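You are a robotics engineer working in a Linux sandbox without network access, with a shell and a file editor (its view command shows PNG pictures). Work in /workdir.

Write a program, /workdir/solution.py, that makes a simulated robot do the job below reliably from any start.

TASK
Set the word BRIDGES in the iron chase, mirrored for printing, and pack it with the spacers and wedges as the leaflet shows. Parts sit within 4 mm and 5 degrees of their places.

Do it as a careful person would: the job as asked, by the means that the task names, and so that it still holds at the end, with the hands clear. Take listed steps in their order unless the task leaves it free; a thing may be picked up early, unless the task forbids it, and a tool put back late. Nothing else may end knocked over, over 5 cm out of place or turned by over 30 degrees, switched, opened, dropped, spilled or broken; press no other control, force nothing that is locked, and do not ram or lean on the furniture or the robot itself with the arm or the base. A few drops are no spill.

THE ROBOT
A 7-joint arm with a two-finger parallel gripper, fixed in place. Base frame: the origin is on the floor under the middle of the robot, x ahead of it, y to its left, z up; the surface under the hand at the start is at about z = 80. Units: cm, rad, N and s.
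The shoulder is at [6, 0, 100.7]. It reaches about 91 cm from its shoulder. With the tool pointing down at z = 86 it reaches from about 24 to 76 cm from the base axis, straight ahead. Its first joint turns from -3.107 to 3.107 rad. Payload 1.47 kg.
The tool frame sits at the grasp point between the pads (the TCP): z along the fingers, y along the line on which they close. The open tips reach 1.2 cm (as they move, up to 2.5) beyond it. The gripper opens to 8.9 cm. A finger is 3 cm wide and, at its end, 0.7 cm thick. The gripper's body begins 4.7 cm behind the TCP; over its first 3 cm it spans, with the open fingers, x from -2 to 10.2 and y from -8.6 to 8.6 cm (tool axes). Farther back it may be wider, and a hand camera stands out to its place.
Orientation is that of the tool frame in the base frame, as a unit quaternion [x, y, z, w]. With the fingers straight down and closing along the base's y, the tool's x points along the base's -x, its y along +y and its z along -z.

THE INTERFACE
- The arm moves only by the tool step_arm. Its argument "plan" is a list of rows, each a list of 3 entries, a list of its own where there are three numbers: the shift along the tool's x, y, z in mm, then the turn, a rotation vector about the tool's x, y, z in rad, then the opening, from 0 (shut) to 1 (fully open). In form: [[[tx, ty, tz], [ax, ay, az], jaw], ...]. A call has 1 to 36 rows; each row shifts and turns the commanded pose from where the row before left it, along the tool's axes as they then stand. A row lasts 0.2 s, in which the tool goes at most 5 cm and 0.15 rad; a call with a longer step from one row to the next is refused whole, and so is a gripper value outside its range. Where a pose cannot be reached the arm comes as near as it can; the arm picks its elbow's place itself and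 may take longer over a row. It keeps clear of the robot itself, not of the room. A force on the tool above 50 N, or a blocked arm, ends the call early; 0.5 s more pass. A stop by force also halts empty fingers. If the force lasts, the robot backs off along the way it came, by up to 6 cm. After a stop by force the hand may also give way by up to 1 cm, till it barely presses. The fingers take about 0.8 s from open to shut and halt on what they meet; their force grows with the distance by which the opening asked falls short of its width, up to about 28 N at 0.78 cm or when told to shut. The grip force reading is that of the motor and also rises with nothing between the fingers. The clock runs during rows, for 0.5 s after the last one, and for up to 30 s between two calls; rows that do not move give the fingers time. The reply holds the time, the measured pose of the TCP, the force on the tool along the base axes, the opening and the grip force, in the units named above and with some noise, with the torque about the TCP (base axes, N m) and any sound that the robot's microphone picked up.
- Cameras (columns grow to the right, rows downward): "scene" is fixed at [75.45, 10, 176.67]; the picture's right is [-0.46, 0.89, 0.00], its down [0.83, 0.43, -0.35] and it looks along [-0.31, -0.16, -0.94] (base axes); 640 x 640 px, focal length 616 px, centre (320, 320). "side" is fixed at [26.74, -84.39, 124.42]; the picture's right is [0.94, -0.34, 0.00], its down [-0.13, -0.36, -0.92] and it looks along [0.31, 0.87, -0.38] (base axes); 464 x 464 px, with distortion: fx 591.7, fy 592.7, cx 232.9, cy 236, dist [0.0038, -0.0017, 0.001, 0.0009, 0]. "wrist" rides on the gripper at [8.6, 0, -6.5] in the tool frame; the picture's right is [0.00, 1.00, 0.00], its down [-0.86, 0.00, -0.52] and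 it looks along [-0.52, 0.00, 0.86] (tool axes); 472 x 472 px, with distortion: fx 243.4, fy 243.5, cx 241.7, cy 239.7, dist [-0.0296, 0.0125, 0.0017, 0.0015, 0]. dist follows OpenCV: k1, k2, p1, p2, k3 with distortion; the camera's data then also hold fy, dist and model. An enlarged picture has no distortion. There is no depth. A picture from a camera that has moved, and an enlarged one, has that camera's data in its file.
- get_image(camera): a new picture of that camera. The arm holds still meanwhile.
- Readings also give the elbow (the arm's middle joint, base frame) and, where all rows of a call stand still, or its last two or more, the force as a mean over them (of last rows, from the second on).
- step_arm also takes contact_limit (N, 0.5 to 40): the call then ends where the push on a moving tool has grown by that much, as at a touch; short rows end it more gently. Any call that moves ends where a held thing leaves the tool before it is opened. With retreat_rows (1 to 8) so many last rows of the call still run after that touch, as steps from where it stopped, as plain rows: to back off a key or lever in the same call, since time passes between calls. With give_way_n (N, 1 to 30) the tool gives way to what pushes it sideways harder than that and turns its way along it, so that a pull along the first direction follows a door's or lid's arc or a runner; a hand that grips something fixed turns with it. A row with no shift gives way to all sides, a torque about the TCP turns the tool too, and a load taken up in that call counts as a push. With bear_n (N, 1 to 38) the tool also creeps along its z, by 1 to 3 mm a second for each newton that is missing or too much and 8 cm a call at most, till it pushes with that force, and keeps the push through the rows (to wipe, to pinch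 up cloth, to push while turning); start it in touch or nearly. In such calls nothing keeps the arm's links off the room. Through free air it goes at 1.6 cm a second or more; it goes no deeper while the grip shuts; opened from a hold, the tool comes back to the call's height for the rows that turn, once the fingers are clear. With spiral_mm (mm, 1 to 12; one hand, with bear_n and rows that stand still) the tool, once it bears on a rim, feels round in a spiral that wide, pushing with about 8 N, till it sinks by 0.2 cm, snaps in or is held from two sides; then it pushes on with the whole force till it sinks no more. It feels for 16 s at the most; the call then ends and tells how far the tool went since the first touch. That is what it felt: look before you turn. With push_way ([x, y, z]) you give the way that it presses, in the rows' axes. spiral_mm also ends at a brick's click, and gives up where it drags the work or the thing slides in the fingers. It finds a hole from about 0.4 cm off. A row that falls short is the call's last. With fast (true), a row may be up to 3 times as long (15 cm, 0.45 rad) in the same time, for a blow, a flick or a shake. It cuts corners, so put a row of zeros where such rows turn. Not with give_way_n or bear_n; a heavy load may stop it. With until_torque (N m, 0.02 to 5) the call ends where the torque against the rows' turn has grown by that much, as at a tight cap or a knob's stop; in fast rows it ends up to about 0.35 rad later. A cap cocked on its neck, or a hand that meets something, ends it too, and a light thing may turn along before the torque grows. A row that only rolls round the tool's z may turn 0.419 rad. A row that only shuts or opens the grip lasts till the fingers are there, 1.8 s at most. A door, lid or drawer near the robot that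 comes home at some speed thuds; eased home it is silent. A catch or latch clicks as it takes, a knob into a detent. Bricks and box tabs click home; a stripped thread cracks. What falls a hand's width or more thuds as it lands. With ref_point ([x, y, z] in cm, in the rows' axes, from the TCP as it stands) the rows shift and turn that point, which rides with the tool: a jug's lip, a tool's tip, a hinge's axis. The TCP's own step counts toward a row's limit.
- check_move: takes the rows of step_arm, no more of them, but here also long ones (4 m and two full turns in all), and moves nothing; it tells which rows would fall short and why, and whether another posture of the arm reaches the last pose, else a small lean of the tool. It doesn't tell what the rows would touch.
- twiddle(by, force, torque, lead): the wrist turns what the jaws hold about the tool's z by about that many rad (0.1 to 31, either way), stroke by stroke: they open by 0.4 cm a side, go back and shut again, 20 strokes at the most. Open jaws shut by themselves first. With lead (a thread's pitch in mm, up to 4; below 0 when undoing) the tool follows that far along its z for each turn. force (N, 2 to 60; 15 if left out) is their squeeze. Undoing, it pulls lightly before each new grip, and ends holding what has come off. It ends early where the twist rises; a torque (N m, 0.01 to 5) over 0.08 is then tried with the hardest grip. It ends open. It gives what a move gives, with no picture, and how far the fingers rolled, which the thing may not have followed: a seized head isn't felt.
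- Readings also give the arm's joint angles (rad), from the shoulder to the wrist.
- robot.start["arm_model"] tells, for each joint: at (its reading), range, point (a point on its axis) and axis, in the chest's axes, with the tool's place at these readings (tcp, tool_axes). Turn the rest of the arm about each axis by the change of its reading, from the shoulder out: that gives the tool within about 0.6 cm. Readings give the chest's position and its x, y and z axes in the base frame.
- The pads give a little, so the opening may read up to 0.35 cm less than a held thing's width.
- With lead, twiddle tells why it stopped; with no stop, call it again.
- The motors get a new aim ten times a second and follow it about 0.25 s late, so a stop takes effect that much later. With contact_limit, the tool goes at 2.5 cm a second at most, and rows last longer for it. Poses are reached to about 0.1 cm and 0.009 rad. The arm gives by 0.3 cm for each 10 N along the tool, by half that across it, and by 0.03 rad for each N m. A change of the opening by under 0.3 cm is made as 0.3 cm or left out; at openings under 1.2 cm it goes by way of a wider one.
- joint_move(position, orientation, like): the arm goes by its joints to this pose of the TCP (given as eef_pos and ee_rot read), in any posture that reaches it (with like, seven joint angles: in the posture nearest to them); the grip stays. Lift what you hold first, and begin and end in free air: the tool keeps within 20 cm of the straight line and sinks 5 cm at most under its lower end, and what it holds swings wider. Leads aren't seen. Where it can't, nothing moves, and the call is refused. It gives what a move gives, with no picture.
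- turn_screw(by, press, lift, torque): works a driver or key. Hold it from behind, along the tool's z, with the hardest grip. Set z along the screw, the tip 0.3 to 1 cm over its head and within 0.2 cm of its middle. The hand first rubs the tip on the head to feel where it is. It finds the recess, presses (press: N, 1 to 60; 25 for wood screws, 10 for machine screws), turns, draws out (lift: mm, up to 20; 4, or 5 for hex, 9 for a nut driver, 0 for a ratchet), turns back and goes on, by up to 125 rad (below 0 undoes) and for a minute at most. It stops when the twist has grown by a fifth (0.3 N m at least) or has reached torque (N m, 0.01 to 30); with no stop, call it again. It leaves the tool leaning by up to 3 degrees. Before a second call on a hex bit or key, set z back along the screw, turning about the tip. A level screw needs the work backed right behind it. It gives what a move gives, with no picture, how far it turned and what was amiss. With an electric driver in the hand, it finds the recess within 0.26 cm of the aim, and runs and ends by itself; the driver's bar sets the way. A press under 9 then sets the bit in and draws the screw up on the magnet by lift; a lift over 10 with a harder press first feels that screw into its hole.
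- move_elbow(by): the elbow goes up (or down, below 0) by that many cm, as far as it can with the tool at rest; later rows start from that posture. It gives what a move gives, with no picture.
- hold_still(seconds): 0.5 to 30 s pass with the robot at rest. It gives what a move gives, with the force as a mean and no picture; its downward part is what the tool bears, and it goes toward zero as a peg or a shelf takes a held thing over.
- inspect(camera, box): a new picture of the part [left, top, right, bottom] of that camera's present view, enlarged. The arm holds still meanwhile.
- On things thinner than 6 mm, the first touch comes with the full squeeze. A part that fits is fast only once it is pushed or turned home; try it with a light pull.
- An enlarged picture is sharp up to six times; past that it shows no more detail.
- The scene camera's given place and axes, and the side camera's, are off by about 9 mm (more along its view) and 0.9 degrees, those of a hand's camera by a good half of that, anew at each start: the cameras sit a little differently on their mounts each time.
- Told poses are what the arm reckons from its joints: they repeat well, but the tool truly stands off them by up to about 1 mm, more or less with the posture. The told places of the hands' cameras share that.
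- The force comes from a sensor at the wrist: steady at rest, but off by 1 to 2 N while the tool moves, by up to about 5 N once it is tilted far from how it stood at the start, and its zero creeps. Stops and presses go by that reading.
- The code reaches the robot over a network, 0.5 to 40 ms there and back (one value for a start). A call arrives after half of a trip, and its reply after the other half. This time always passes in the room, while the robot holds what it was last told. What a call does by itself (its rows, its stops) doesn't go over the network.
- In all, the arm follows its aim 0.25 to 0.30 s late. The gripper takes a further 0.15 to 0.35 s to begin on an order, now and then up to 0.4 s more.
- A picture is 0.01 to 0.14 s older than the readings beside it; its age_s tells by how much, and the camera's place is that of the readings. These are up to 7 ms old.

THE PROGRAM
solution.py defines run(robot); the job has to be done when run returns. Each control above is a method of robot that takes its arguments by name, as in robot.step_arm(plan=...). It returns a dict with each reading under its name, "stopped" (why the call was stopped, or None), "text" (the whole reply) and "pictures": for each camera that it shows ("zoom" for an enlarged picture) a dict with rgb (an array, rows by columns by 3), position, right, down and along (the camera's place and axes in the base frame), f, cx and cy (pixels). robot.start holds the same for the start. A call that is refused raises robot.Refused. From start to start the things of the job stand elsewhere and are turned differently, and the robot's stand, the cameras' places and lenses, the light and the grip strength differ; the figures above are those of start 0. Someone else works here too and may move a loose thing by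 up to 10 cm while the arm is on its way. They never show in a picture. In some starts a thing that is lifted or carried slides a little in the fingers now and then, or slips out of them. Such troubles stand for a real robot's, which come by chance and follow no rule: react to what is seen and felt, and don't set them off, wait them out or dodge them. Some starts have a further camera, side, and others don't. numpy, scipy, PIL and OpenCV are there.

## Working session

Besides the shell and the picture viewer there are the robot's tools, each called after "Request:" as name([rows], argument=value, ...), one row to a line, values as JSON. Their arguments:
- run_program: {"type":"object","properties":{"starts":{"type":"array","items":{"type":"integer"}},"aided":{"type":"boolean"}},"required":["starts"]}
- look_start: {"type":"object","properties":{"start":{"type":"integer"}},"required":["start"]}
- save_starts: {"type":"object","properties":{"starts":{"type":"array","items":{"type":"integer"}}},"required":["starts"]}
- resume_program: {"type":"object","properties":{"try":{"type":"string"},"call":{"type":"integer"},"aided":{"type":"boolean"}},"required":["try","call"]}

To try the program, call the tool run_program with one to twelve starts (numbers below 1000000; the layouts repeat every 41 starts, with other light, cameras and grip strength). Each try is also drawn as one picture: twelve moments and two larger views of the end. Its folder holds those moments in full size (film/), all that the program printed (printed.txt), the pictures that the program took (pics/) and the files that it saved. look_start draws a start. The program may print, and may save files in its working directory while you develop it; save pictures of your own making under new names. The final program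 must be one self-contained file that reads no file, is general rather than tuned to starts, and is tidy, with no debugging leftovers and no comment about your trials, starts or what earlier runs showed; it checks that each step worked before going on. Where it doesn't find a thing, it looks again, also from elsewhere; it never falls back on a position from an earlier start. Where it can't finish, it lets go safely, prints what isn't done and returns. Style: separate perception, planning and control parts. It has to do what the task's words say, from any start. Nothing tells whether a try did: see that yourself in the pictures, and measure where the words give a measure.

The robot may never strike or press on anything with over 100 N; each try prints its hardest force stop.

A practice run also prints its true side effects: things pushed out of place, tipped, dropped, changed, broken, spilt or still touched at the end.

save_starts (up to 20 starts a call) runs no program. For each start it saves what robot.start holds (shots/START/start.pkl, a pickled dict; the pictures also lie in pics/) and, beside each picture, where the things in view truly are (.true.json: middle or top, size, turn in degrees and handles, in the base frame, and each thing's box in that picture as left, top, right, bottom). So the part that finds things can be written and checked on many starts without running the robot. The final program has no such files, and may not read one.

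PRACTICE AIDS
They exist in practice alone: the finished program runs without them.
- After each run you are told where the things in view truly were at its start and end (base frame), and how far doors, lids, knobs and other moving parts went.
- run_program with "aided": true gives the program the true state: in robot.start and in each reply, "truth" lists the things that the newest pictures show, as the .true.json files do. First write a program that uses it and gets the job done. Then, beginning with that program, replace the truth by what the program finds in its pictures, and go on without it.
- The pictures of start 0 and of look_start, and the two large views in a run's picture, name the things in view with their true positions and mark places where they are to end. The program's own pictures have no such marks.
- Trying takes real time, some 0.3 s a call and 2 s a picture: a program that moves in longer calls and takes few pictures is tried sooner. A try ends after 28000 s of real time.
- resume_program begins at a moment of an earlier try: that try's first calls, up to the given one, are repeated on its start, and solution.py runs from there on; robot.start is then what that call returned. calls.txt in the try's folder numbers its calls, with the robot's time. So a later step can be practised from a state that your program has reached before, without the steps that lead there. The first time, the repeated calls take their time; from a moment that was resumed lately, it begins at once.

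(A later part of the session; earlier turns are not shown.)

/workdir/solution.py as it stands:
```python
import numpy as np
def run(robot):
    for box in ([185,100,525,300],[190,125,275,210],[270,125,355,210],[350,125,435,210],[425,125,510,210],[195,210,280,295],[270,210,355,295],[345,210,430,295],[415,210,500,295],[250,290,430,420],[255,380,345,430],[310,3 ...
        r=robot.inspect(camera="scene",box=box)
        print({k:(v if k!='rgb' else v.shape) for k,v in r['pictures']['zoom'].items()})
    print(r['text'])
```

View /workdir/pics/scenes1.png

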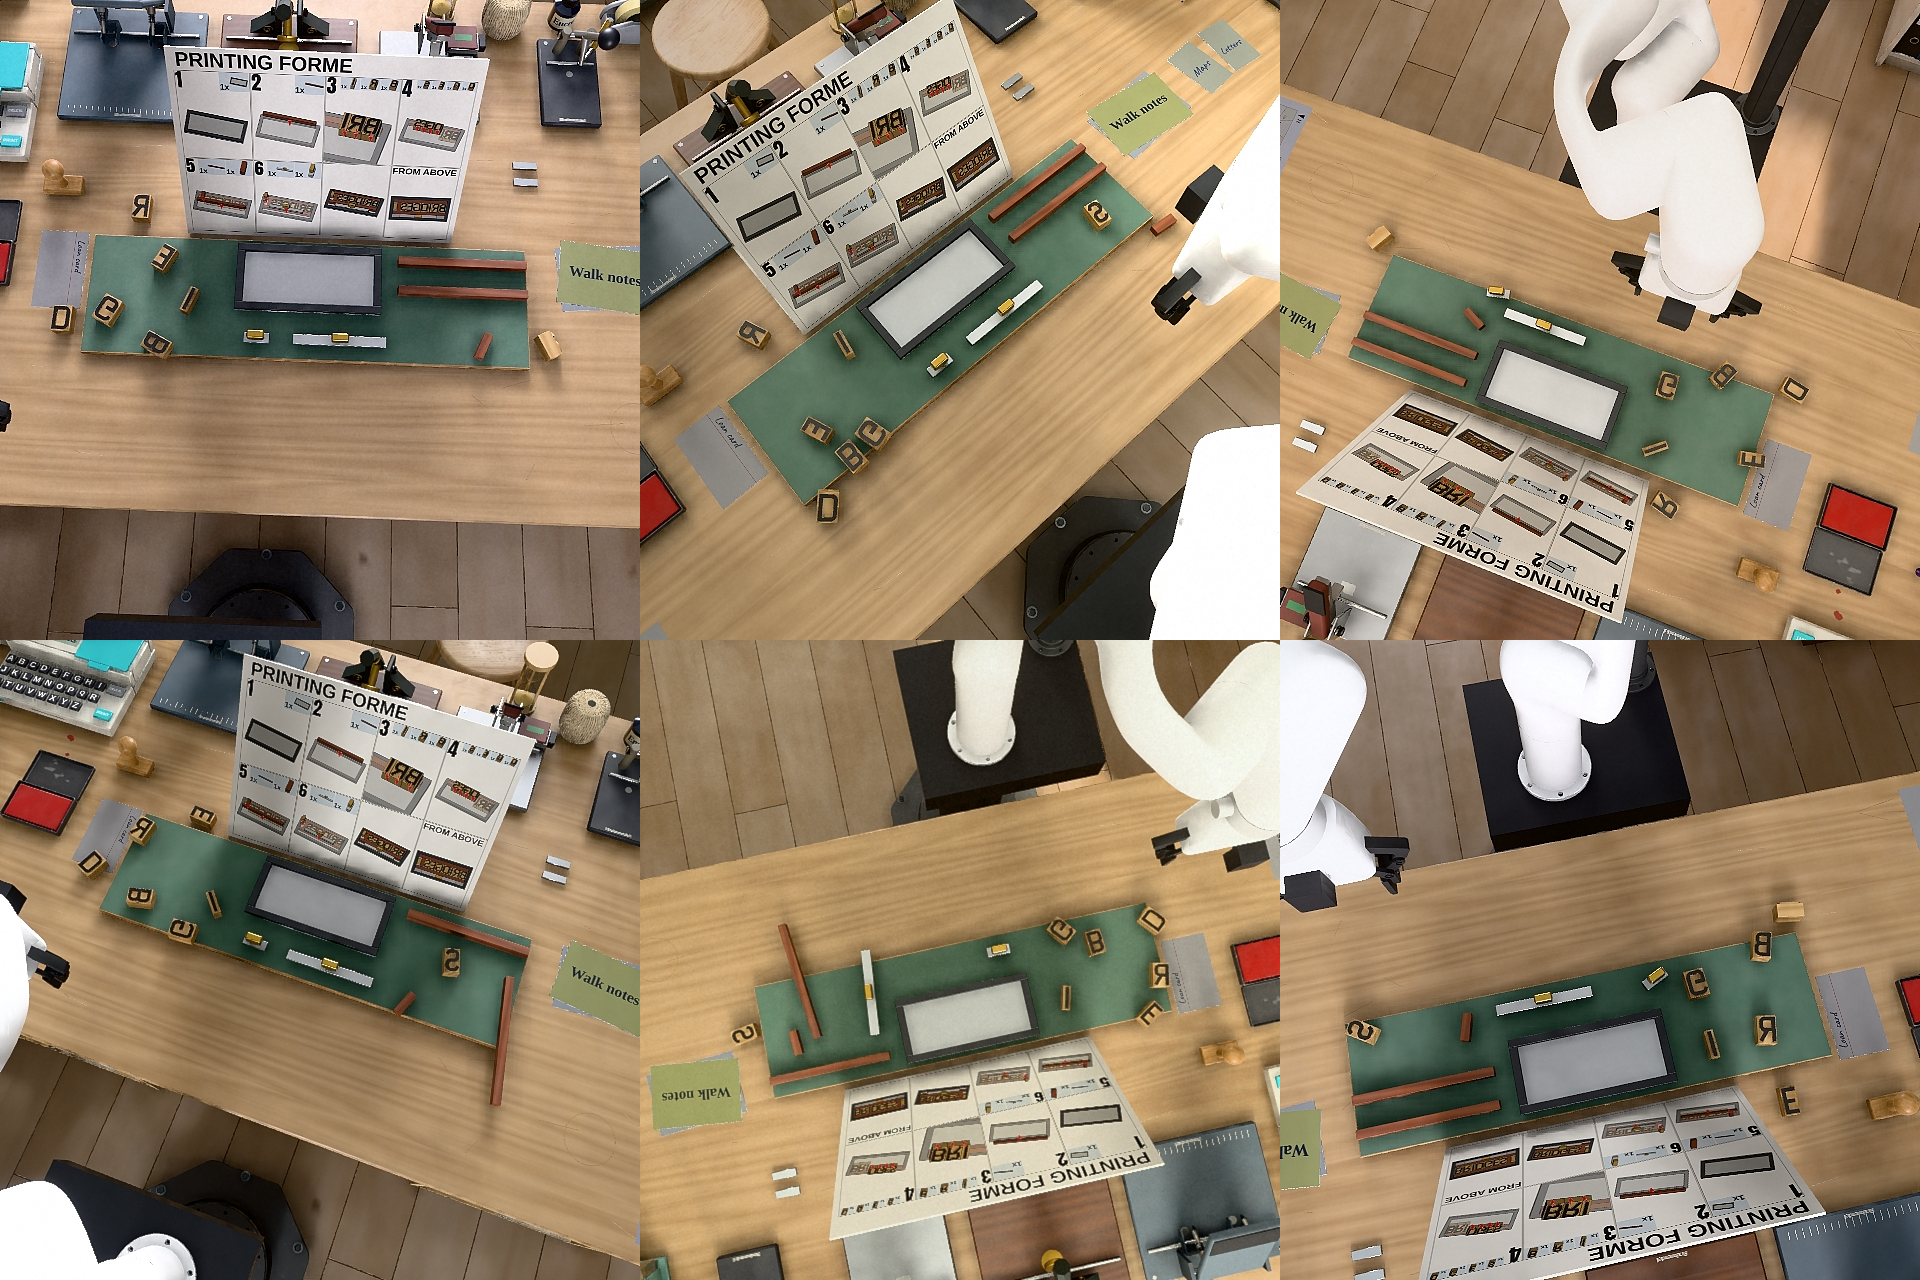

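View /workdir/runs/003_start1/film.png

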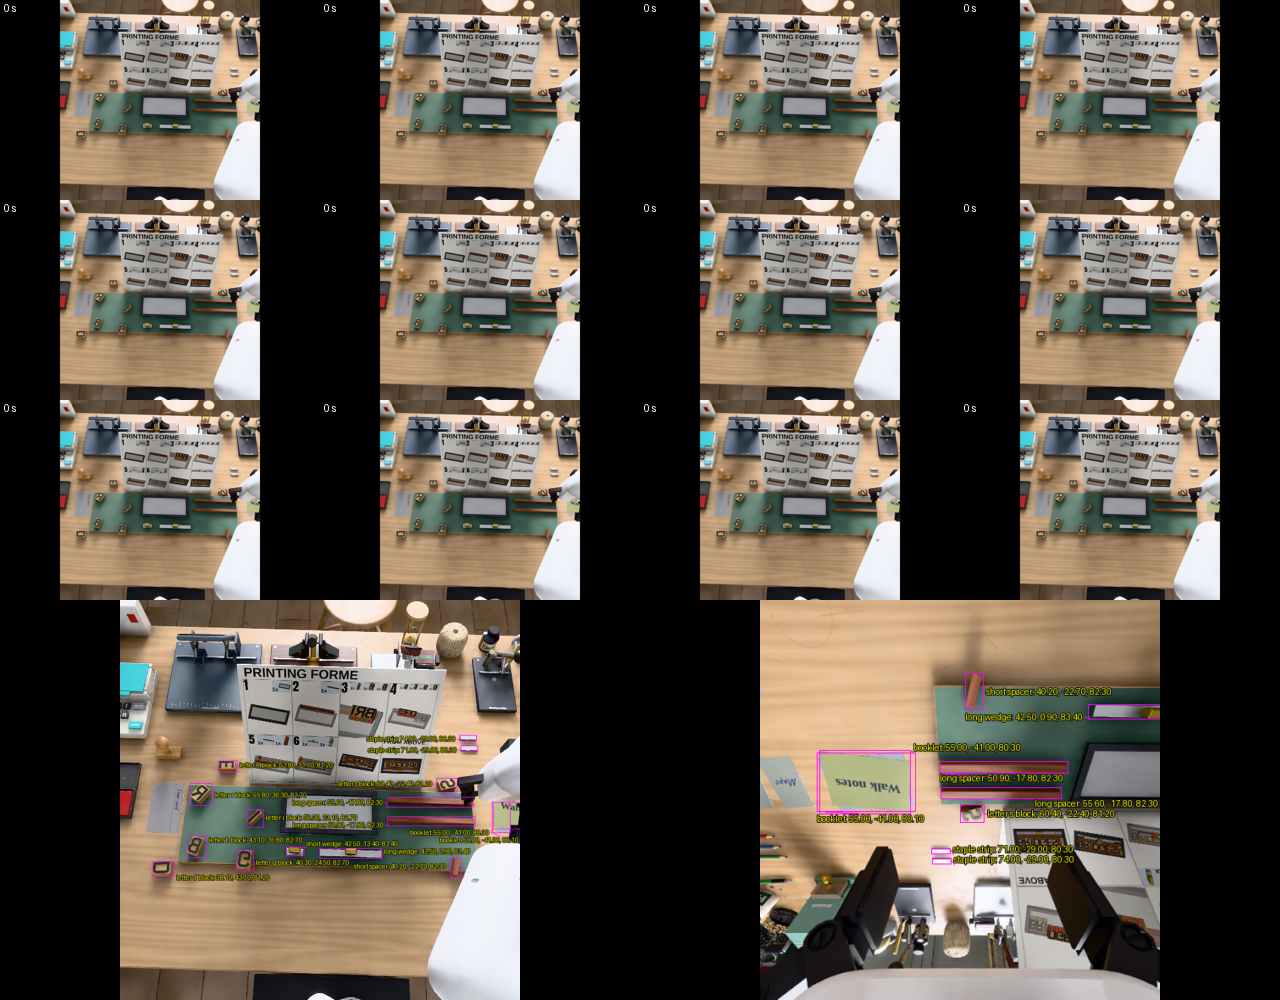

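```bash
cd /workdir; cat > tools_truth.py <<'EOF'
import json,glob,pickle,sys
import numpy as np
def truth(s):
    out=[]
    for f in sorted(glob.glob(f'shots/{s}/pics/*.true.json')):
        for t in json.load(open(f))['things']:
            if 'centre' not in t or 'size' not in t: continue
            if not any(o['name']==t['name'] and o['centre']==t['centre'] for o in out): out.append(t)
    return out
if __name__=='__main__':
    for s in map(int,sys.argv[1:]):
        d=pickle.load(open(f'shots/{s}/start.pkl','rb'))
        print('==',s,d['eef_pos'],list(d['pictures']),d['pictures']['scene']['position'],d['pictures']['scene']['f'],d['pictures']['wrist']['f'])
        for t in sorted(truth(s),key=lambda t:t['name']):
            n=t['name'].replace('letter ','').replace(' block','')
            print(n,*t['centre'],t['yaw'],(f"TILT {t['tilt']} {t['size']} {t['foot_top_z']}" if t['tilt'] else ''), {k:v for k,v in t.items() if k not in('name','centre','size','yaw','tilt','foot_top_z','box')} or '',end='; ')
        print()
EOF
python3 tools_truth.py 8 9 10 11 12 13 14 15 16 17 18 19; cat shots/8/pics/000_scene.true.json | head -c 3500
```

```text
== 8 [41.78, 28.71, 106.61] ['scene', 'wrist', 'side'] [ 33.91 -10.17 181.44] 683.4 243.4
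ink pad 72.0 43.0 80.8 -90.0  ; b 55.8 13.1 82.7 -27.0  ; d 59.6 28.1 81.2 90.0  ; e 69.5 13.2 82.7 -118.0  ; g 60.9 20.9 82.7 63.0  ; i 62.9 8.8 82.7 -112.0  ; r 78.4 18.0 81.2 -91.0  ; s 58.3 -46.0 81.2 -102.0 TILT 90 [2.4, 4.0, 2.3] [80.0, 82.4] ; loan card 68.0 30.0 80.1 -180.0  ; long spacer 70.6 -32.8 82.3 -90.0  ; long spacer 65.9 -32.8 82.3 -90.0  ; long wedge 57.5 -14.1 83.4 -90.0  ; short spacer 57.6 -35.8 82.3 -24.0  ; short wedge 57.5 -1.6 83.4 -90.0  ; 
== 9 [34.87, -11.51, 115.06] ['scene', 'wrist', 'side'] [ 30.74  23.08 175.4 ] 665.2 243.4
iron chase 62.3 0.9 82.1 -90.0  ; b 50.3 25.9 82.7 93.0  ; d 47.4 32.4 81.9 50.0 TILT 20 [2.8, 4.0, 2.3] [80.0, 83.9] ; e 56.3 27.3 82.7 -68.0  ; g 50.9 21.8 82.7 106.0  ; i 63.9 17.0 82.7 81.0  ; r 74.4 26.2 81.2 -67.0  ; s 55.2 -25.6 82.7 82.0  ; long spacer 65.6 -22.8 82.3 -90.0  ; long spacer 60.9 -22.8 82.3 -90.0  ; long wedge 52.5 -4.1 83.4 -90.0  ; short spacer 47.7 -33.4 80.6 -95.0 TILT 90 [4.0, 1.3, 1.6] [80.0, 81.3] ; short wedge 52.5 8.4 83.4 -90.0  ; typesetting board 59.1 0.9 80.7 -90.0  ; 
== 10 [36.67, 13.76, 110.62] ['scene', 'wrist', 'side'] [ 55.95  10.46 185.08] 636.7 243.4
iron chase 52.3 0.9 82.1 -90.0  ; b 39.8 25.8 82.7 66.0  ; d 37.9 37.6 81.2 167.0  ; e 50.9 34.3 82.7 12.0  ; g 44.6 17.9 82.7 -87.0  ; i 54.6 19.4 82.7 -141.0  ; r 62.3 24.0 81.2 -15.0  ; s 37.9 -36.4 81.2 83.0 TILT 90 [2.4, 4.0, 2.3] [80.0, 82.4] ; loan card 53.0 40.0 80.1 -180.0  ; long spacer 55.6 -22.8 82.3 -90.0  ; long spacer 50.9 -22.8 82.3 -90.0  ; long wedge 42.5 -4.1 83.4 -90.0  ; printing forme leaflet 69.4 -0.5 93.3 -90.0  ; short spacer 45.3 -15.6 82.3 -116.0  ; short wedge 39.9 -13.4 83.4 -77.0  ; typesetting board 49.1 0.9 80.7 -90.0  ; 
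== 11 [38.94, 23.76, 105.83] ['scene', 'wrist', 'side'] [ 28.86 -17.81 180.73] 657.9 243.4
b 58.4 23.6 82.7 13.0  ; d 61.5 34.2 81.3 65.0 TILT 3 [2.8, 4.0, 2.3] [80.0, 82.6] ; e 76.2 20.5 81.2 -5.0  ; g 55.4 14.9 82.7 -177.0  ; i 61.4 12.1 82.7 -50.0  ; r 69.7 28.5 82.7 -99.0  ; s 64.9 -26.7 82.7 104.0  ; loan card 68.0 35.0 80.1 -180.0  ; long spacer 70.6 -27.8 82.3 -90.0  ; long spacer 55.8 -37.5 82.3 -171.0  ; long wedge 57.5 -9.1 83.4 -90.0  ; short spacer 56.1 -21.9 82.3 158.0  ; short wedge 57.5 3.4 83.4 -90.0  ; 
== 12 [41.79, 19.89, 106.51] ['scene', 'wrist', 'side'] [ 56.97 -15.54 184.21] 601.0 243.4
ink pad 62.0 38.0 80.8 -90.0  ; b 49.6 9.4 82.7 -86.0  ; d 48.1 19.7 82.7 -50.0  ; e 63.1 15.5 82.7 -147.0  ; g 46.5 4.3 82.7 -51.0  ; i 57.6 2.6 82.7 75.0  ; r 57.2 18.7 82.7 78.0  ; s 52.1 -50.9 81.2 9.0  ; loan card 58.0 25.0 80.1 -180.0  ; long spacer 60.6 -37.8 82.3 -90.0  ; long spacer 45.4 -40.0 82.3 7.0  ; long wedge 49.8 -28.9 83.4 -5.0  ; rechargeable battery 63.0 50.0 82.4 90.0  ; rubber stamp 72.0 26.0 83.9 90.0  {'handles': [[72.0, 26.0, 86.1]]}; short spacer 55.3 -42.5 82.3 5.0  ; short wedge 47.5 -6.6 83.4 -90.0  ; 
== 13 [37.13, -26.47, 111.6] ['scene', 'wrist', 'side'] [ 69.4   -5.14 180.54] 687.8 243.4
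iron chase 57.3 -4.1 82.1 -90.0  ; b 46.0 23.7 82.7 73.0  ; d 41.3 29.5 81.4 27.0 TILT 90 [2.8, 4.0, 2.3] [80.0, 82.8] ; e 68.4 21.9 81.2 -93.0  ; g 49.6 12.9 82.7 -87.0  ; i 58.6 12.9 82.7 -88.0  ; r 58.2 21.0 82.7 78.0  ; s 46.5 -35.2 82.7 -33.0  ; long spacer 60.6 -27.8 82.3 -90.0  ; long spacer 55.9 -27.8 82.3 -90.0  ; long wedge 47.5 -9.1 83.4 -90.0  ; short spacer 48.9 -20.7 82.3 -15.0  ; short wedge 47.6 7.3 83.4 -65.0  ; typesetting board 54.1 -4.1 80.7 -90.0  ; 
== 14 [35.57, 29.62, 111.16] ['scene', 'wrist', 'side'] [ 19.47 -19.35 182.07] 646.6 243.4
ink pad 62.0 48.0 80.8 -90.0  ; b 49.6 19.4 82.7 -86.0  ; d 50.3 32.4 81.8 -135.0 TILT 35 [2.8, 4.0, 2.3] [80.0, 83.6] ; e 62.6 29.5 82.7 -54.0  ; g 45.7 14.0 82.7 -85.0  ; i 55.7 16.0 82.7 -65.0  ; r 68.1 23.3 81.2 30.0  ; s 45.5 -33.2 82.7 152.0  ; loan card 58.0 35.0 80.1 -180.0  ; long spacer 60.6 -27.8 82.3 -90.0  ; long spacer 55.2 -39.9 82.1 -94.0 TILT 5 [19.9, 1.3, 1.6] [80.4, 83.9] ; long wedge 47.5 -9.1 83.4 -90.0  ; short spacer 47.1 -24.1 82.3 -22.0  ; short wedge 47.5 3.4 83.4 -90.0  ; 
== 15 [38.19, -9.99, 112.46] ['scene', 'wrist', 'side'] [ 59.17  13.8  183.28] 620.3 243.4
iron chase 62.3 -4.1 82.1 -90.0  ; b 54.6 19.4 82.7 -86.0  ; d 57.3 32.9 81.3 -73.0  ; e 74.4 19.3 81.2 178.0  ; g 55.1 13.9 82.7 -140.0  ; i 63.0 12.6 82.7 -14.0  ; r 58.6 20.2 82.7 176.0  ; s 56.0 -18.4 82.7 -173.0  ; long spacer 65.6 -27.8 82.3 -90.0  ; long spacer 53.0 -31.8 82.3 -34.0  ; long wedge 52.5 -9.1 83.4 -90.0  ; short spacer 50.1 -19.6 82.3 54.0  ; short wedge 52.5 3.4 83.4 -90.0  ; typesetting board 59.1 -4.1 80.7 -90.0  ; 
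== 16 [38.4, -25.86, 111.32] ['scene', 'wrist', 'side'] [ 50.27 -28.07 182.82] 666.0 243.4
iron chase 52.3 -9.1 82.1 -90.0  ; b 44.6 14.4 82.7 -86.0  ; d 47.1 24.4 82.7 -9.0  ; e 56.7 16.3 82.7 170.0  ; g 44.6 7.9 82.7 -87.0  ; i 53.6 7.9 82.7 -88.0  ; r 63.3 14.6 81.2 -41.0  ; s 42.8 -31.8 82.7 133.0  ; long spacer 55.6 -32.8 82.3 -90.0  ; long spacer 49.5 -39.9 82.3 102.0  ; long wedge 42.5 -14.1 83.4 -90.0  ; printing forme leaflet 69.4 -10.5 93.3 -90.0  ; short spacer 43.6 -27.5 82.3 -90.0  ; short wedge 42.5 -1.6 83.4 -90.0  ; typesetting board 49.1 -9.1 80.7 -90.0  ; 
== 17 [38.88, -4.85, 113.7] ['scene', 'wrist', 'side'] [ 54.13   3.33 183.59] 657.4 243.4
iron chase 52.3 -9.1 82.1 -90.0  ; b 40.1 16.9 82.7 -132.0  ; d 44.6 27.4 81.9 43.0 TILT 19 [2.8, 4.0, 2.3] [80.0, 83.8] ; e 52.4 21.9 82.7 -95.0  ; g 40.4 10.0 82.7 61.0  ; i 52.8 11.2 82.7 9.0  ; r 61.1 22.9 81.9 -117.0 TILT 23 [2.7, 4.0, 2.3] [80.0, 83.7] ; s 43.5 -36.8 82.7 40.0  ; long spacer 55.6 -32.8 82.3 -90.0  ; long spacer 50.9 -32.8 82.3 -90.0  ; long wedge 42.5 -14.1 83.4 -90.0  ; printing forme leaflet 69.4 -10.5 93.3 -90.0  ; short spacer 45.9 -24.3 82.3 -122.0  ; short wedge 42.5 -1.6 83.4 -90.0  ; typesetting board 49.1 -9.1 80.7 -90.0  ; 
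== 18 [39.09, -10.04, 112.12] ['scene', 'wrist', 'side'] [6.2990e+01 1.3000e-01 1.8389e+02] 641.6 243.4
iron chase 57.3 -9.1 82.1 -90.0  ; b 49.6 14.4 82.7 -86.0  ; d 45.3 19.5 82.7 126.0  ; e 57.9 23.8 82.7 -99.0  ; g 45.2 9.8 82.7 13.0  ; i 55.1 8.6 82.7 37.0  ; r 67.7 23.2 81.2 -2.0  ; s 46.9 -37.2 82.7 -11.0  ; long spacer 60.6 -32.8 82.3 -90.0  ; long spacer 54.7 -34.0 82.3 96.0  ; long wedge 47.5 -14.1 83.4 -90.0  ; printing forme leaflet 74.4 -10.5 93.3 -90.0  ; short spacer 47.0 -44.9 80.8 -31.0  ; short wedge 47.5 -1.6 83.4 -90.0  ; typesetting board 54.1 -9.1 80.7 -90.0  ; 
== 19 [24.86, -41.06, 105.78] ['scene', 'wrist', 'side'] [ 61.54 -18.16 183.73] 606.8 243.4
b 47.3 14.2 82.7 64.0  ; d 50.5 23.1 81.5 1.0 TILT 91 [2.8, 4.0, 2.3] [80.0, 83.0] ; e 60.4 16.5 82.7 -4.0  ; g 49.6 2.9 82.7 -87.0  ; i 54.0 5.1 82.7 14.0  ; r 68.8 11.0 81.2 4.0  ; s 48.2 -40.9 82.7 -173.0  ; long spacer 60.6 -37.8 82.3 -90.0  ; long spacer 46.1 -45.7 82.3 5.0  ; long wedge 47.5 -19.1 83.4 -90.0  ; short spacer 49.6 -28.9 82.3 32.0  ; short wedge 47.5 -6.6 83.4 -90.0  ; 
{"time_s": 0.0, "things": [{"name": "long spacer", "centre": [70.6, -32.8, 82.3], "size": [19.9, 1.3, 1.6], "yaw": -90.0, "tilt": 0, "foot_top_z": [81.5, 83.1], "box": [397, 256, 527, 272]}, {"name": "letter b block", "centre": [55.8, 13.1, 82.7], "size": [2.6, 4.0, 2.3], "yaw": -27.0, "tilt": 0, "foot_top_z": [81.5, 83.8], "box": [140, 330, 174, 360]}, {"name": "letter r block", "centre": [78.4, 18.0, 81.2], "size": [2.7, 4.0, 2.3], "yaw": -91.0, "tilt": 0, "foot_top_z": [80.0, 82.3], "box": [131, 194, 154, 223]}, {"name": "letter i block", "centre": [62.9, 8.8, 82.7], "size": [1.3, 4.0, 2.3], "yaw": -112.0, "tilt": 0, "foot_top_z": [81.5, 83.8], "box": [180, 286, 201, 316]}, {"name": "letter d block", "centre": [59.6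, 28.1, 81.2], "size": [2.8, 4.0, 2.3], "yaw": 90.0, "tilt": 0, "foot_top_z": [80.0, 82.3], "box": [51, 305, 77, 334]}, {"name": "letter g block", "centre": [60.9, 20.9, 82.7], "size": [2.9, 4.0, 2.3], "yaw": 63.0, "tilt": 0, "foot_top_z": [81.5, 83.8], "box": [92, 293, 126, 328]}, {"name": "letter e block", "centre": [69.5, 13.2, 82.7], "size": [2.2, 4.0, 2.3], "yaw": -118.0, "tilt": 0, "foot_top_z": [81.5, 83.8], "box": [151, 243, 179, 275]}, {"name": "letter s block", "centre": [58.3, -46.0, 81.2], "size": [2.4, 4.0, 2.3], "yaw": -102.0, "tilt": 90, "foot_top_z": [80.0, 82.4], "box": [533, 330, 562, 362]}, {"name": "short spacer", "centre": [57.6, -35.8, 82.3], "size": [4.0, 1.3, 1.6], "yaw": -24.0, "tilt": 0, "foot_top_z": [81.5, 83.1], "box": [473, 332, 493, 361]}, {"name": "long spacer", "centre": [65.9, -32.8, 82.3], "size": [19.9, 1.3, 1.6], "yaw": -90.0, "tilt": 0, "foot_top_z": [81.5, 83.1], "box": [397, 285, 528, 301]}, {"name": "short wedge", "centre": [57.5, -1.6, 83.4], "size": [3.8, 1.5, 3.9], "yaw": -90.0, "tilt": 0, "foot_top_z": [81.5, 85.4], "box": [243, 330, 270, 344]}, {"name": "long wedge", "centre": [57.5, -14.1, 83.4], "size": [14.0, 1.5, 3.9], "yaw": -90.0, "tilt": 0, "foot_top_z": [81.5, 85.4], "box": [293, 333, 386, 348]}, {"name": "loan card", "centre": [68.0, 30.0, 80.1], "size": [12.7, 7.6, 0.1], "yaw": -180.0, "tilt": 0, "foot_top_z": [80.0, 80.1], "box": [31, 230, 90, 309]}, {"name": "ink pad", "centre": [72.0, 43.0, 80.8], "size": [11.0, 14.4, 1.6], "yaw": -90.0, "tilt": 0, "foot_top_z": [80.0, 81.6], "box": [0, 199, 23, 287]}, {"name": "lease", "centre": [45.0, 63.0, 80.0], "corners": [[34.5, 77.9, 80.0], [34.5, 48.2, 80.0], [55.5, 48.2, 80.0], [55.5, 77.9, 80.0]], "top_z": 80.1, "own_corners": [[55.5, 77.9, 80.0], [34.5, 77.9, 80.0], [34.5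, 48.2, 80.0], [55.5, 48.2, 80.0]], "lies_open": 1.0}]}
```

```bash
mkdir -p /workdir/dev && cd /workdir && mv tools_truth.py dev/ && fc-list | head -20; pip list 2>/dev/null | head -40; cat > dev/base0.py <<'EOF'
import numpy as np, pickle
from scipy.spatial.transform import Rotation as Rot
def down(h):
    c,s=np.cos(h),np.sin(h)
    return np.array([[c,s,0],[s,-c,0],[0,0,-1.]])
def tip(gap):
    y=3.5465-(8.89-gap)/2
    return 1.2+np.sqrt(5.5**2-y*y)-4.204
class Arm:
    def __init__(s,robot):
        s.r=robot; s.up(robot.start); s.jaw=1.0; s.log=[]
    def up(s,st):
        s.st=st; s.p=np.array(st['eef_pos'],float); s.R=Rot.from_quat(st['ee_rot']).as_matrix(); return st
    def rows(s,p,R,step=4.0,ang=0.14):
        rv=Rot.from_matrix(s.R.T@R).as_rotvec(); d=np.array(p)-s.p
        n=int(max(1,np.ceil(np.linalg.norm(d)/step),np.ceil(np.linalg.norm(rv)/ang)))
        out=[];Rc=s.R
        for i in range(n):
            out.append([list(map(float,Rc.T@d/n*10)),list(map(float,rv/n)),float(s.jaw)]); Rc=Rc@Rot.from_rotvec(rv/n).as_matrix()
        return out
    def go(s,p,R=None,step=4.0,say=True,**k):
        R=s.R if R is None else R
        st=s.up(s.r.step_arm(plan=s.rows(p,R,step),**k))
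        if say: print('go',np.round(p,2),'err',np.round(s.p-p,2),np.round(Rot.from_matrix(s.R@R.T).as_rotvec(),3),'q',st['joint angles'],'F',st['force'],st['stopped'],'t',st['t'],list(st['pictures']))
        return st
    def grip(s,gap,n=1):
        s.jaw=gap/8.89
        st=s.up(s.r.step_arm(plan=[[[0,0,0],[0,0,0],float(s.jaw)]]*n))
        print('grip',gap,st['finger_gap'],st['grip_force'],st['force'],st['t'])
        return st
    def pic(s,tag,cam='wrist',box=None):
        st=s.r.get_image(camera=cam) if box is None else s.r.inspect(camera=cam,box=[int(b) for b in box])
        s.log.append((tag,st)); return st
    def save(s,name='log.pkl'):
        pickle.dump(s.log,open(name,'wb'))
def proj(c,P):
    d=np.array(P)-c['position']; z=d@c['along']
    return np.array([c['cx']+c['f']*(d@c['right'])/z,c['cy']+c['f']*(d@c['down'])/z])
EOF
cat > dev/e1.py <<'EOF'
def run(robot):
    a=Arm(robot)
    R=down(np.pi/2)
    st=a.up(robot.joint_move(position=[42,0,105],orientation=list(Rot.from_matrix(R).as_quat()),like=[0,0,0,1.5,0,1.5,-1.57]))
    print(st['text']); print(st.keys())
    side=robot.start['pictures']['side']
    for h in (90,45,0,-45,-90,-135):
        a.go([42,0,100],down(np.radians(h)))
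        st=a.pic(f'w{h}')
    print(st['text']); print(st.keys()); print(st['pictures']['wrist'])
    d=np.array([38,-10,0])-side['position']; az=np.arctan2(d[1],d[0]); print('az',az, side['position'])
    for h in (az-np.pi,az-np.pi/2,az):
        h=(h+np.pi)%(2*np.pi)-np.pi
        a.go([38,-10,96],down(h))
        for g in (8.89,5.0,0):
            a.grip(g)
            u=proj(side,a.p+[0,0,10]); w=side['f']*18/np.linalg.norm(a.p-side['position'])
            b=np.clip([u[0]-w,u[1]-w,u[0]+w,u[1]+w],0,463)
            a.pic(f's{h:.2f}_{g}','side',b)
        a.grip(8.89)
    print(robot.check_move(plan=a.rows([80,18,83],down(1.0),step=100,ang=10)))
    a.save()
EOF
cat dev/base0.py dev/e1.py > solution.py
```

```text
bash: fc-list: command not found
```

Request:
run_program(starts=[0], aided=true)

```text
start 0: the program ran to its end; ended at 36 s after 38 calls; force stops 0; side effects: none; picture: runs/004_start0/film.png
truly, at the start (base frame, cm): long spacer middle [60.6, -32.8, 82.3], turned -90.0 degrees; letter b block middle [49.6, 14.4, 82.7], turned -86.0 degrees; letter r block middle [67.2, 19.2, 81.2], turned 167.0 degrees; letter i block middle [56.9, 6.6, 82.7], turned 81.0 degrees; letter d block middle [41.6, 24.5, 81.2], turned 109.0 degrees; letter g block middle [49.6, 7.9, 82.7], turned -87.0 degrees; letter e block middle [58.2, 24.3, 82.7], turned 71.0 degrees; letter s block middle [45.1, -36.8, 82.7], turned -126.0 degrees; short spacer middle [49.0, -23.5, 82.3], turned 108.0 degrees; long spacer middle [55.9, -32.8, 82.3], turned -90.0 degrees; short wedge middle [47.5, -1.6, 83.4], turned -90.0 degrees; long wedge middle [47.5, -14.1, 83.4], turned -90.0 degrees; iron chase middle [57.3, -9.1, 82.1], turned -90.0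 degrees; typesetting board middle [54.1, -9.1, 80.7], turned -90.0 degrees; printing forme leaflet middle [74.4, -10.5, 93.3], turned -90.0 degrees; loan card middle [58.0, 30.0, 80.1], turned -180.0 degrees
truly, at the end (base frame, cm): long spacer middle [60.6, -32.8, 82.3], turned -90.0 degrees; letter b block middle [49.6, 14.4, 82.7], turned -86.0 degrees; letter r block middle [67.2, 19.2, 81.2], turned 167.0 degrees; letter i block middle [56.9, 6.6, 82.7], turned 81.0 degrees; letter d block middle [41.6, 24.5, 81.2], turned 109.0 degrees; letter g block middle [49.6, 7.9, 82.7], turned -87.0 degrees; letter e block middle [58.2, 24.3, 82.7], turned 71.0 degrees; letter s block middle [45.1, -36.8, 82.7], turned -126.0 degrees; short spacer middle [49.0, -23.5, 82.3], turned 108.0 degrees; long spacer middle [55.9, -32.8, 82.3], turned -90.0 degrees; short wedge middle [47.5, -1.6, 83.4], turned -90.0 degrees; long wedge middle [47.5, -14.1, 83.4], turned -90.0 degrees; typesetting board middle [54.1, -9.1, 80.7], turned -90.0 degrees; iron chase middle [57.3, -9.1, 82.1], turned -90.0 degrees; printing forme leaflet middle [74.4, -10.5, 93.3], turned -90.0 degrees
fall short: row 1 (row 1: the arm is stretched; short by 4.6 cm and 0.035 rad; no clear posture reaches the last pose from here; it does with the tool turned by [0.105, -0.506, 0.0] rad about the base axes)', 'would fall short': 'row 1 (row 1: the arm is stretched; short by 4.6 cm and 0.035 rad; no clear posture reaches the last pose from here; it does with the tool turned by [0.105, -0.506, 0.0] rad about the base axes)', 'truth': [{'name': 'long spacer', 'centre': [60.6, -32.8, 82.3], 'size': [19.9, 1.3, 1.6], 'yaw': -90.0, 'tilt': 0, 'foot_top_z': [81.5, 83.1]}, {'name': 'letter b block', 'centre':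 [49.6, 14.4, 82.7], 'size': [2.6, 4.0, 2.3], 'yaw': -86.0, 'tilt': 0, 'foot_top_z': [81.5, 83.8]}, {'name': 'letter r block', 'centre': [67.2, 19.2, 81.2], 'size': [2.7, 4.0, 2.3], 'yaw': 167.0, 'tilt': 0, 'foot_top_z': [80.0, 82.3]}, {'name': 'letter i block', 'centre': [56.9, 6.6, 82.7], 'size': [1.3, 4.0, 2.3], 'yaw': 81.0, 'tilt': 0, 'foot_top_z': [81.5, 83.8]}, {'name': 'letter d block', 'centre': [41.6, 24.5, 81.2], 'size': [2.8, 4.0, 2.3], 'yaw': 109.0, 'tilt': 0, 'foot_top_z': [80.0, 82.3]}, {'name': 'letter g block', 'centre': [49.6, 7.9, 82.7], 'size': [2.9, 4.0, 2.3], 'yaw': -87.0, 'tilt': 0, 'foot_top_z': [81.5, 83.8]}, {'name': 'letter e block', 'centre': [58.2, 24.3, 82.7], 'size': [2.2, 4.0, 2.3], 'yaw': 71.0, 'tilt': 0, 'foot_top_z': [81.5, 83.8]}, {'name': 'letter s block', 'centre': [45.1, -36.8, 82.7], 'size': [2.4, 4.0, 2.3], 'yaw': -126.0, 'tilt': 0, 'foot_top_z': [81.5, 83.8]}, {'name': 'short spacer', 'centre': [49.0, -23.5, 82.3], 'size': [4.0, 1.3, 1.6], 'yaw': 108.0, 'tilt': 0, 'foot_top_z': [81.5, 83.1]}, {'name': 'long spacer', 'centre': [55.9, -32.8, 82.3], 'size': [19.9, 1.3, 1.6], 'yaw': -90.0, 'tilt': 0, 'foot_top_z': [81.5, 83.1]}, {'name': 'short wedge', 'centre': [47.5, -1.6, 83.4], 'size': [3.8, 1.5, 3.9], 'yaw': -90.0, 'tilt': 0, 'foot_top_z': [81.5, 85.4]}, {'name': 'long wedge', 'centre': [47.5, -14.1, 83.4], 'size': [14.0, 1.5, 3.9], 'yaw': -90.0, 'tilt': 0, 'foot_top_z': [81.5, 85.4]}, {'name': 'typesetting board', 'centre': [54.1, -9.1, 80.7], 'size': [68.0, 19.0, 1.5], 'yaw': -90.0, 'tilt': 0, 'foot_top_z': [80.0, 81.5]}, {'name': 'iron chase', 'centre': [57.3, -9.1, 82.1], 'size': [22.4, 10.7, 1.3], 'yaw': -90.0, 'tilt': 0, 'foot_top_z': [81.5, 82.8]}, {'name': 'printing forme leaflet', 'centre': [74.4, -10.5, 93.3], 'size': [42.0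, 19.3, 26.5], 'yaw': -90.0, 'tilt': 0, 'foot_top_z': [80.0, 106.5]}], 'pictures': {}}
```

```bash
cd /workdir; cut -c1-330 runs/004_start0/printed.txt | head -90; ls runs/004_start0 runs/004_start0/pics | head -70 | tr '\n' ' '; ls
```

```text
t: 2.2
eef_pos: [41.96, -0.04, 104.96]
ee_rot: [0.708, 0.706, 0.001, -0.001]
force: [0.1, 0.0, 0.0]
wrist_torque: [0.0, 0.01, 0.0]
finger_gap: 8.88
grip_force: 0.1
joint angles: [0.585, -0.466, -0.471, 2.196, -0.208, 1.372, -1.37]
elbow: [-0.21, -6.91, 129.01]
chest position: [0.0, 0.01, 100.71]
chest axes: [[1.0, 0.0, 0.0], [0.0, 1.0, 0.0], [0.0, 0.0, 1.0]]
dict_keys(['stopped', 'text', 't', 'eef_pos', 'ee_rot', 'force', 'wrist_torque', 'finger_gap', 'grip_force', 'joint angles', 'elbow', 'chest position', 'chest axes', 'truth', 'pictures'])
go [ 42   0 100] err [ 0.02 -0.02  0.08] [ 0.001  0.001 -0.001] q [0.576, -0.45, -0.494, 2.321, -0.218, 1.23, -1.372] F [0.0, -0.1, 0.0] None t 3.2 []
go [ 42   0 100] err [0.06 0.02 0.  ] [-0.004  0.     0.005] q [0.419, -0.419, -0.358, 2.327, -0.159, 1.215, -0.646] F [-0.1, -0.1, -0.1] None t 4.9 []
go [ 42   0 100] err [ 0.   -0.04 -0.04] [ 0.    -0.004 -0.006] q [0.269, -0.407, -0.234, 2.334, -0.099, 1.203, 0.094] F [0.2, -0.1, 0.1] None t 6.7 []
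go [ 42   0 100] err [0.   0.08 0.07] [-0.003 -0.001  0.004] q [0.129, -0.394, -0.11, 2.33, -0.047, 1.206, 0.827] F [0.1, -0.2, 0.1] None t 8.5 []
go [ 42   0 100] err [ 0.    0.01 -0.06] [ 0.006  0.    -0.006] q [0.026, -0.391, -0.024, 2.332, -0.005, 1.201, 1.581] F [0.0, -0.1, 0.0] None t 10.2 []
go [ 42   0 100] err [ 0.01 -0.01  0.04] [-0.003  0.003  0.005] q [-0.11, -0.393, 0.096, 2.328, 0.037, 1.206, 2.316] F [0.1, 0.0, 0.2] None t 12.0 []
taken
dict_keys(['stopped', 'text', 'taken', 'truth', 'pictures'])
{'position': array([ 35.81,  -6.11, 106.53]), 'right': array([-0.7104,  0.7038,  0.0019]), 'down': array([0.6046, 0.6088, 0.5136]), 'along': array([ 0.3603,  0.366 , -0.858 ]), 'f': 243.4, 'cx': 241.7, 'cy': 239.7, 'fy': 243.5, 'dist': array([-0.0296,  0.0125,  0.0017,  0.0015,  0.    ]), 'model': 'radial', 'age_s': 0.078, 'rgb'
        [127,  97,  64],
        [130, 101,  66],
        ...,
        [ 38,  32,  32],
        [ 36,  31,  31],
        [ 38,  37,  31]],

       [[122,  97,  61],
        [129, 100,  64],
        [130, 101,  64],
        ...,
        [ 37,  34,  30],
        [ 34,  31,  29],
        [ 37,  32,  31]],

       [[113,  83,  52],
        [121,  91,  57],
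        [127,  96,  61],
        ...,
        [ 33,  29,  26],
        [ 35,  32,  30],
        [ 37,  35,  33]],

       ...,

       [[ 48,  36,  24],
        [ 41,  32,  18],
        [ 40,  29,  18],
        ...,
        [ 37,  26,  21],
        [ 39,  27,  22],
        [ 36,  25,  21]],

       [[ 42,  31,  18],
        [ 39,  30,  19],
        [ 40,  31,  19],
        ...,
        [ 38,  26,  20],
        [ 38,  27,  22],
        [ 38,  26,  24]],

       [[ 45,  35,  22],
        [ 36,  26,  15],
        [ 34,  27,  14],
        ...,
        [ 36,  27,  20],
        [ 35,  27,  19],
        [ 38,  29,  22]]], shape=(472, 472, 3), dtype=uint8)}
az 1.4205722404640813 [ 26.74 -84.39 124.42]
go [ 38 -10  96] err [-0.09  0.   -0.02] [0.004 0.001 0.   ] q [-0.113, -0.461, -0.175, 2.496, -0.08, 1.105, 1.489] F [-0.1, -0.1, 0.1] None t 13.6 []
grip 8.89 8.88 0.0 [0.1, -0.1, 0.1] 14.3
grip 5.0 5.0 0.1 [0.1, -0.1, 0.0] 15.9
grip 0 0.0 22.7 [0.0, 0.0, -0.1] 17.4
grip 8.89 8.88 0.0 [0.0, 0.1, 0.0] 19.2
go [ 38 -10  96] err [ 0.04  0.02 -0.04] [ 0.002 -0.     0.004] q [0.192, -0.501, -0.442, 2.489, -0.229, 1.122, 0.044] F [-0.3, 0.2, 0.1] None t 22.1 []
grip 8.89 8.88 0.1 [0.0, -0.1, -0.2] 22.9
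grip 5.0 5.0 0.0 [0.0, 0.1, -0.1] 24.2
grip 0 0.0 22.5 [-0.1, 0.1, -0.2] 25.6
grip 8.89 8.88 0.0 [-0.1, -0.1, -0.2] 27.4
go [ 38 -10  96] err [ 0.09 -0.03 -0.04] [-0.001  0.002  0.002] q [0.536, -0.614, -0.726, 2.473, -0.428, 1.189, -1.347] F [0.0, -0.2, 0.4] None t 30.3 []
grip 8.89 8.88 0.0 [-0.3, -0.2, 0.1] 31.1
grip 5.0 5.0 0.1 [-0.3, -0.3, 0.3] 32.4
grip 0 0.0 19.5 [-0.1, -0.1, 0.1] 34.0
grip 8.89 8.88 0.0 [-0.2, -0.1, 0.2] 35.8
{'stopped': None, 'text': 'would fall short: row 1 (row 1: the arm is stretched; short by 4.6 cm and 0.035 rad; no clear posture reaches the last pose from here; it does with the tool turned by [0.105, -0.506, 0.0] rad about the base axes)', 'would fall short': 'row 1 (row 1: the arm is stretched; short by 4.6 cm and 0.035 rad; 
runs/004_start0: calls.txt film film.png log.pkl pics printed.txt solution.py  runs/004_start0/pics: 000_scene.json 000_scene.png 000_side.json 000_side.png 000_wrist.json 000_wrist.png 003_wrist.json 003_wrist.png 005_wrist.json 005_wrist.png 008_wrist.json 008_wrist.png 010_wrist.json 010_wrist.png 012_wrist.json 012_wrist.png 015_wrist.json 015_wrist.png 018_zoom.json 018_zoom.png 020_zoom.json 020_zoom.png 023_zoom.json 023_zoom.png 028_zoom.json 028_zoom.png 030_zoom.json 030_zoom.png 032_zoom.json 032_zoom.png 037_zoom.json 037_zoom.png 039_zoom.json 039_zoom.png 041_zoom.json 041_zoom.png dev
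pics
runs
shots
solution.py
start0
```

```bash
cd /workdir; cat > dev/mont.py <<'EOF'
import sys
from PIL import Image
# usage: mont.py out cols size files...
out,cols,size=sys.argv[1],int(sys.argv[2]),int(sys.argv[3]); fs=sys.argv[4:]
rows=(len(fs)+cols-1)//cols
m=Image.new('RGB',(cols*size,rows*size))
for k,f in enumerate(fs):
    im=Image.open(f).convert('RGB'); s=size/max(im.size)
    m.paste(im.resize((int(im.size[0]*s),int(im.size[1]*s)),Image.LANCZOS),((k%cols)*size,(k//cols)*size))
m.save(out)
EOF
python3 dev/mont.py pics/m1.png 3 472 runs/004_start0/pics/0{03,05,08,10,12,15}_wrist.png; python3 dev/mont.py pics/m2.png 3 464 runs/004_start0/pics/*zoom.png; cat runs/004_start0/calls.txt | head -20
```

```text
1 2.2 s joint_move
2 3.2 s step_arm
3 3.2 s get_image
4 4.9 s step_arm
5 5.0 s get_image
6 6.7 s step_arm
7 6.7 s get_image
8 8.5 s step_arm
9 8.5 s get_image
10 10.2 s step_arm
11 10.2 s get_image
12 12.0 s step_arm
13 12.0 s get_image
14 13.6 s step_arm
15 14.3 s step_arm
16 14.3 s inspect
17 15.9 s step_arm
18 15.9 s inspect
19 17.4 s step_arm
20 17.4 s inspect
```

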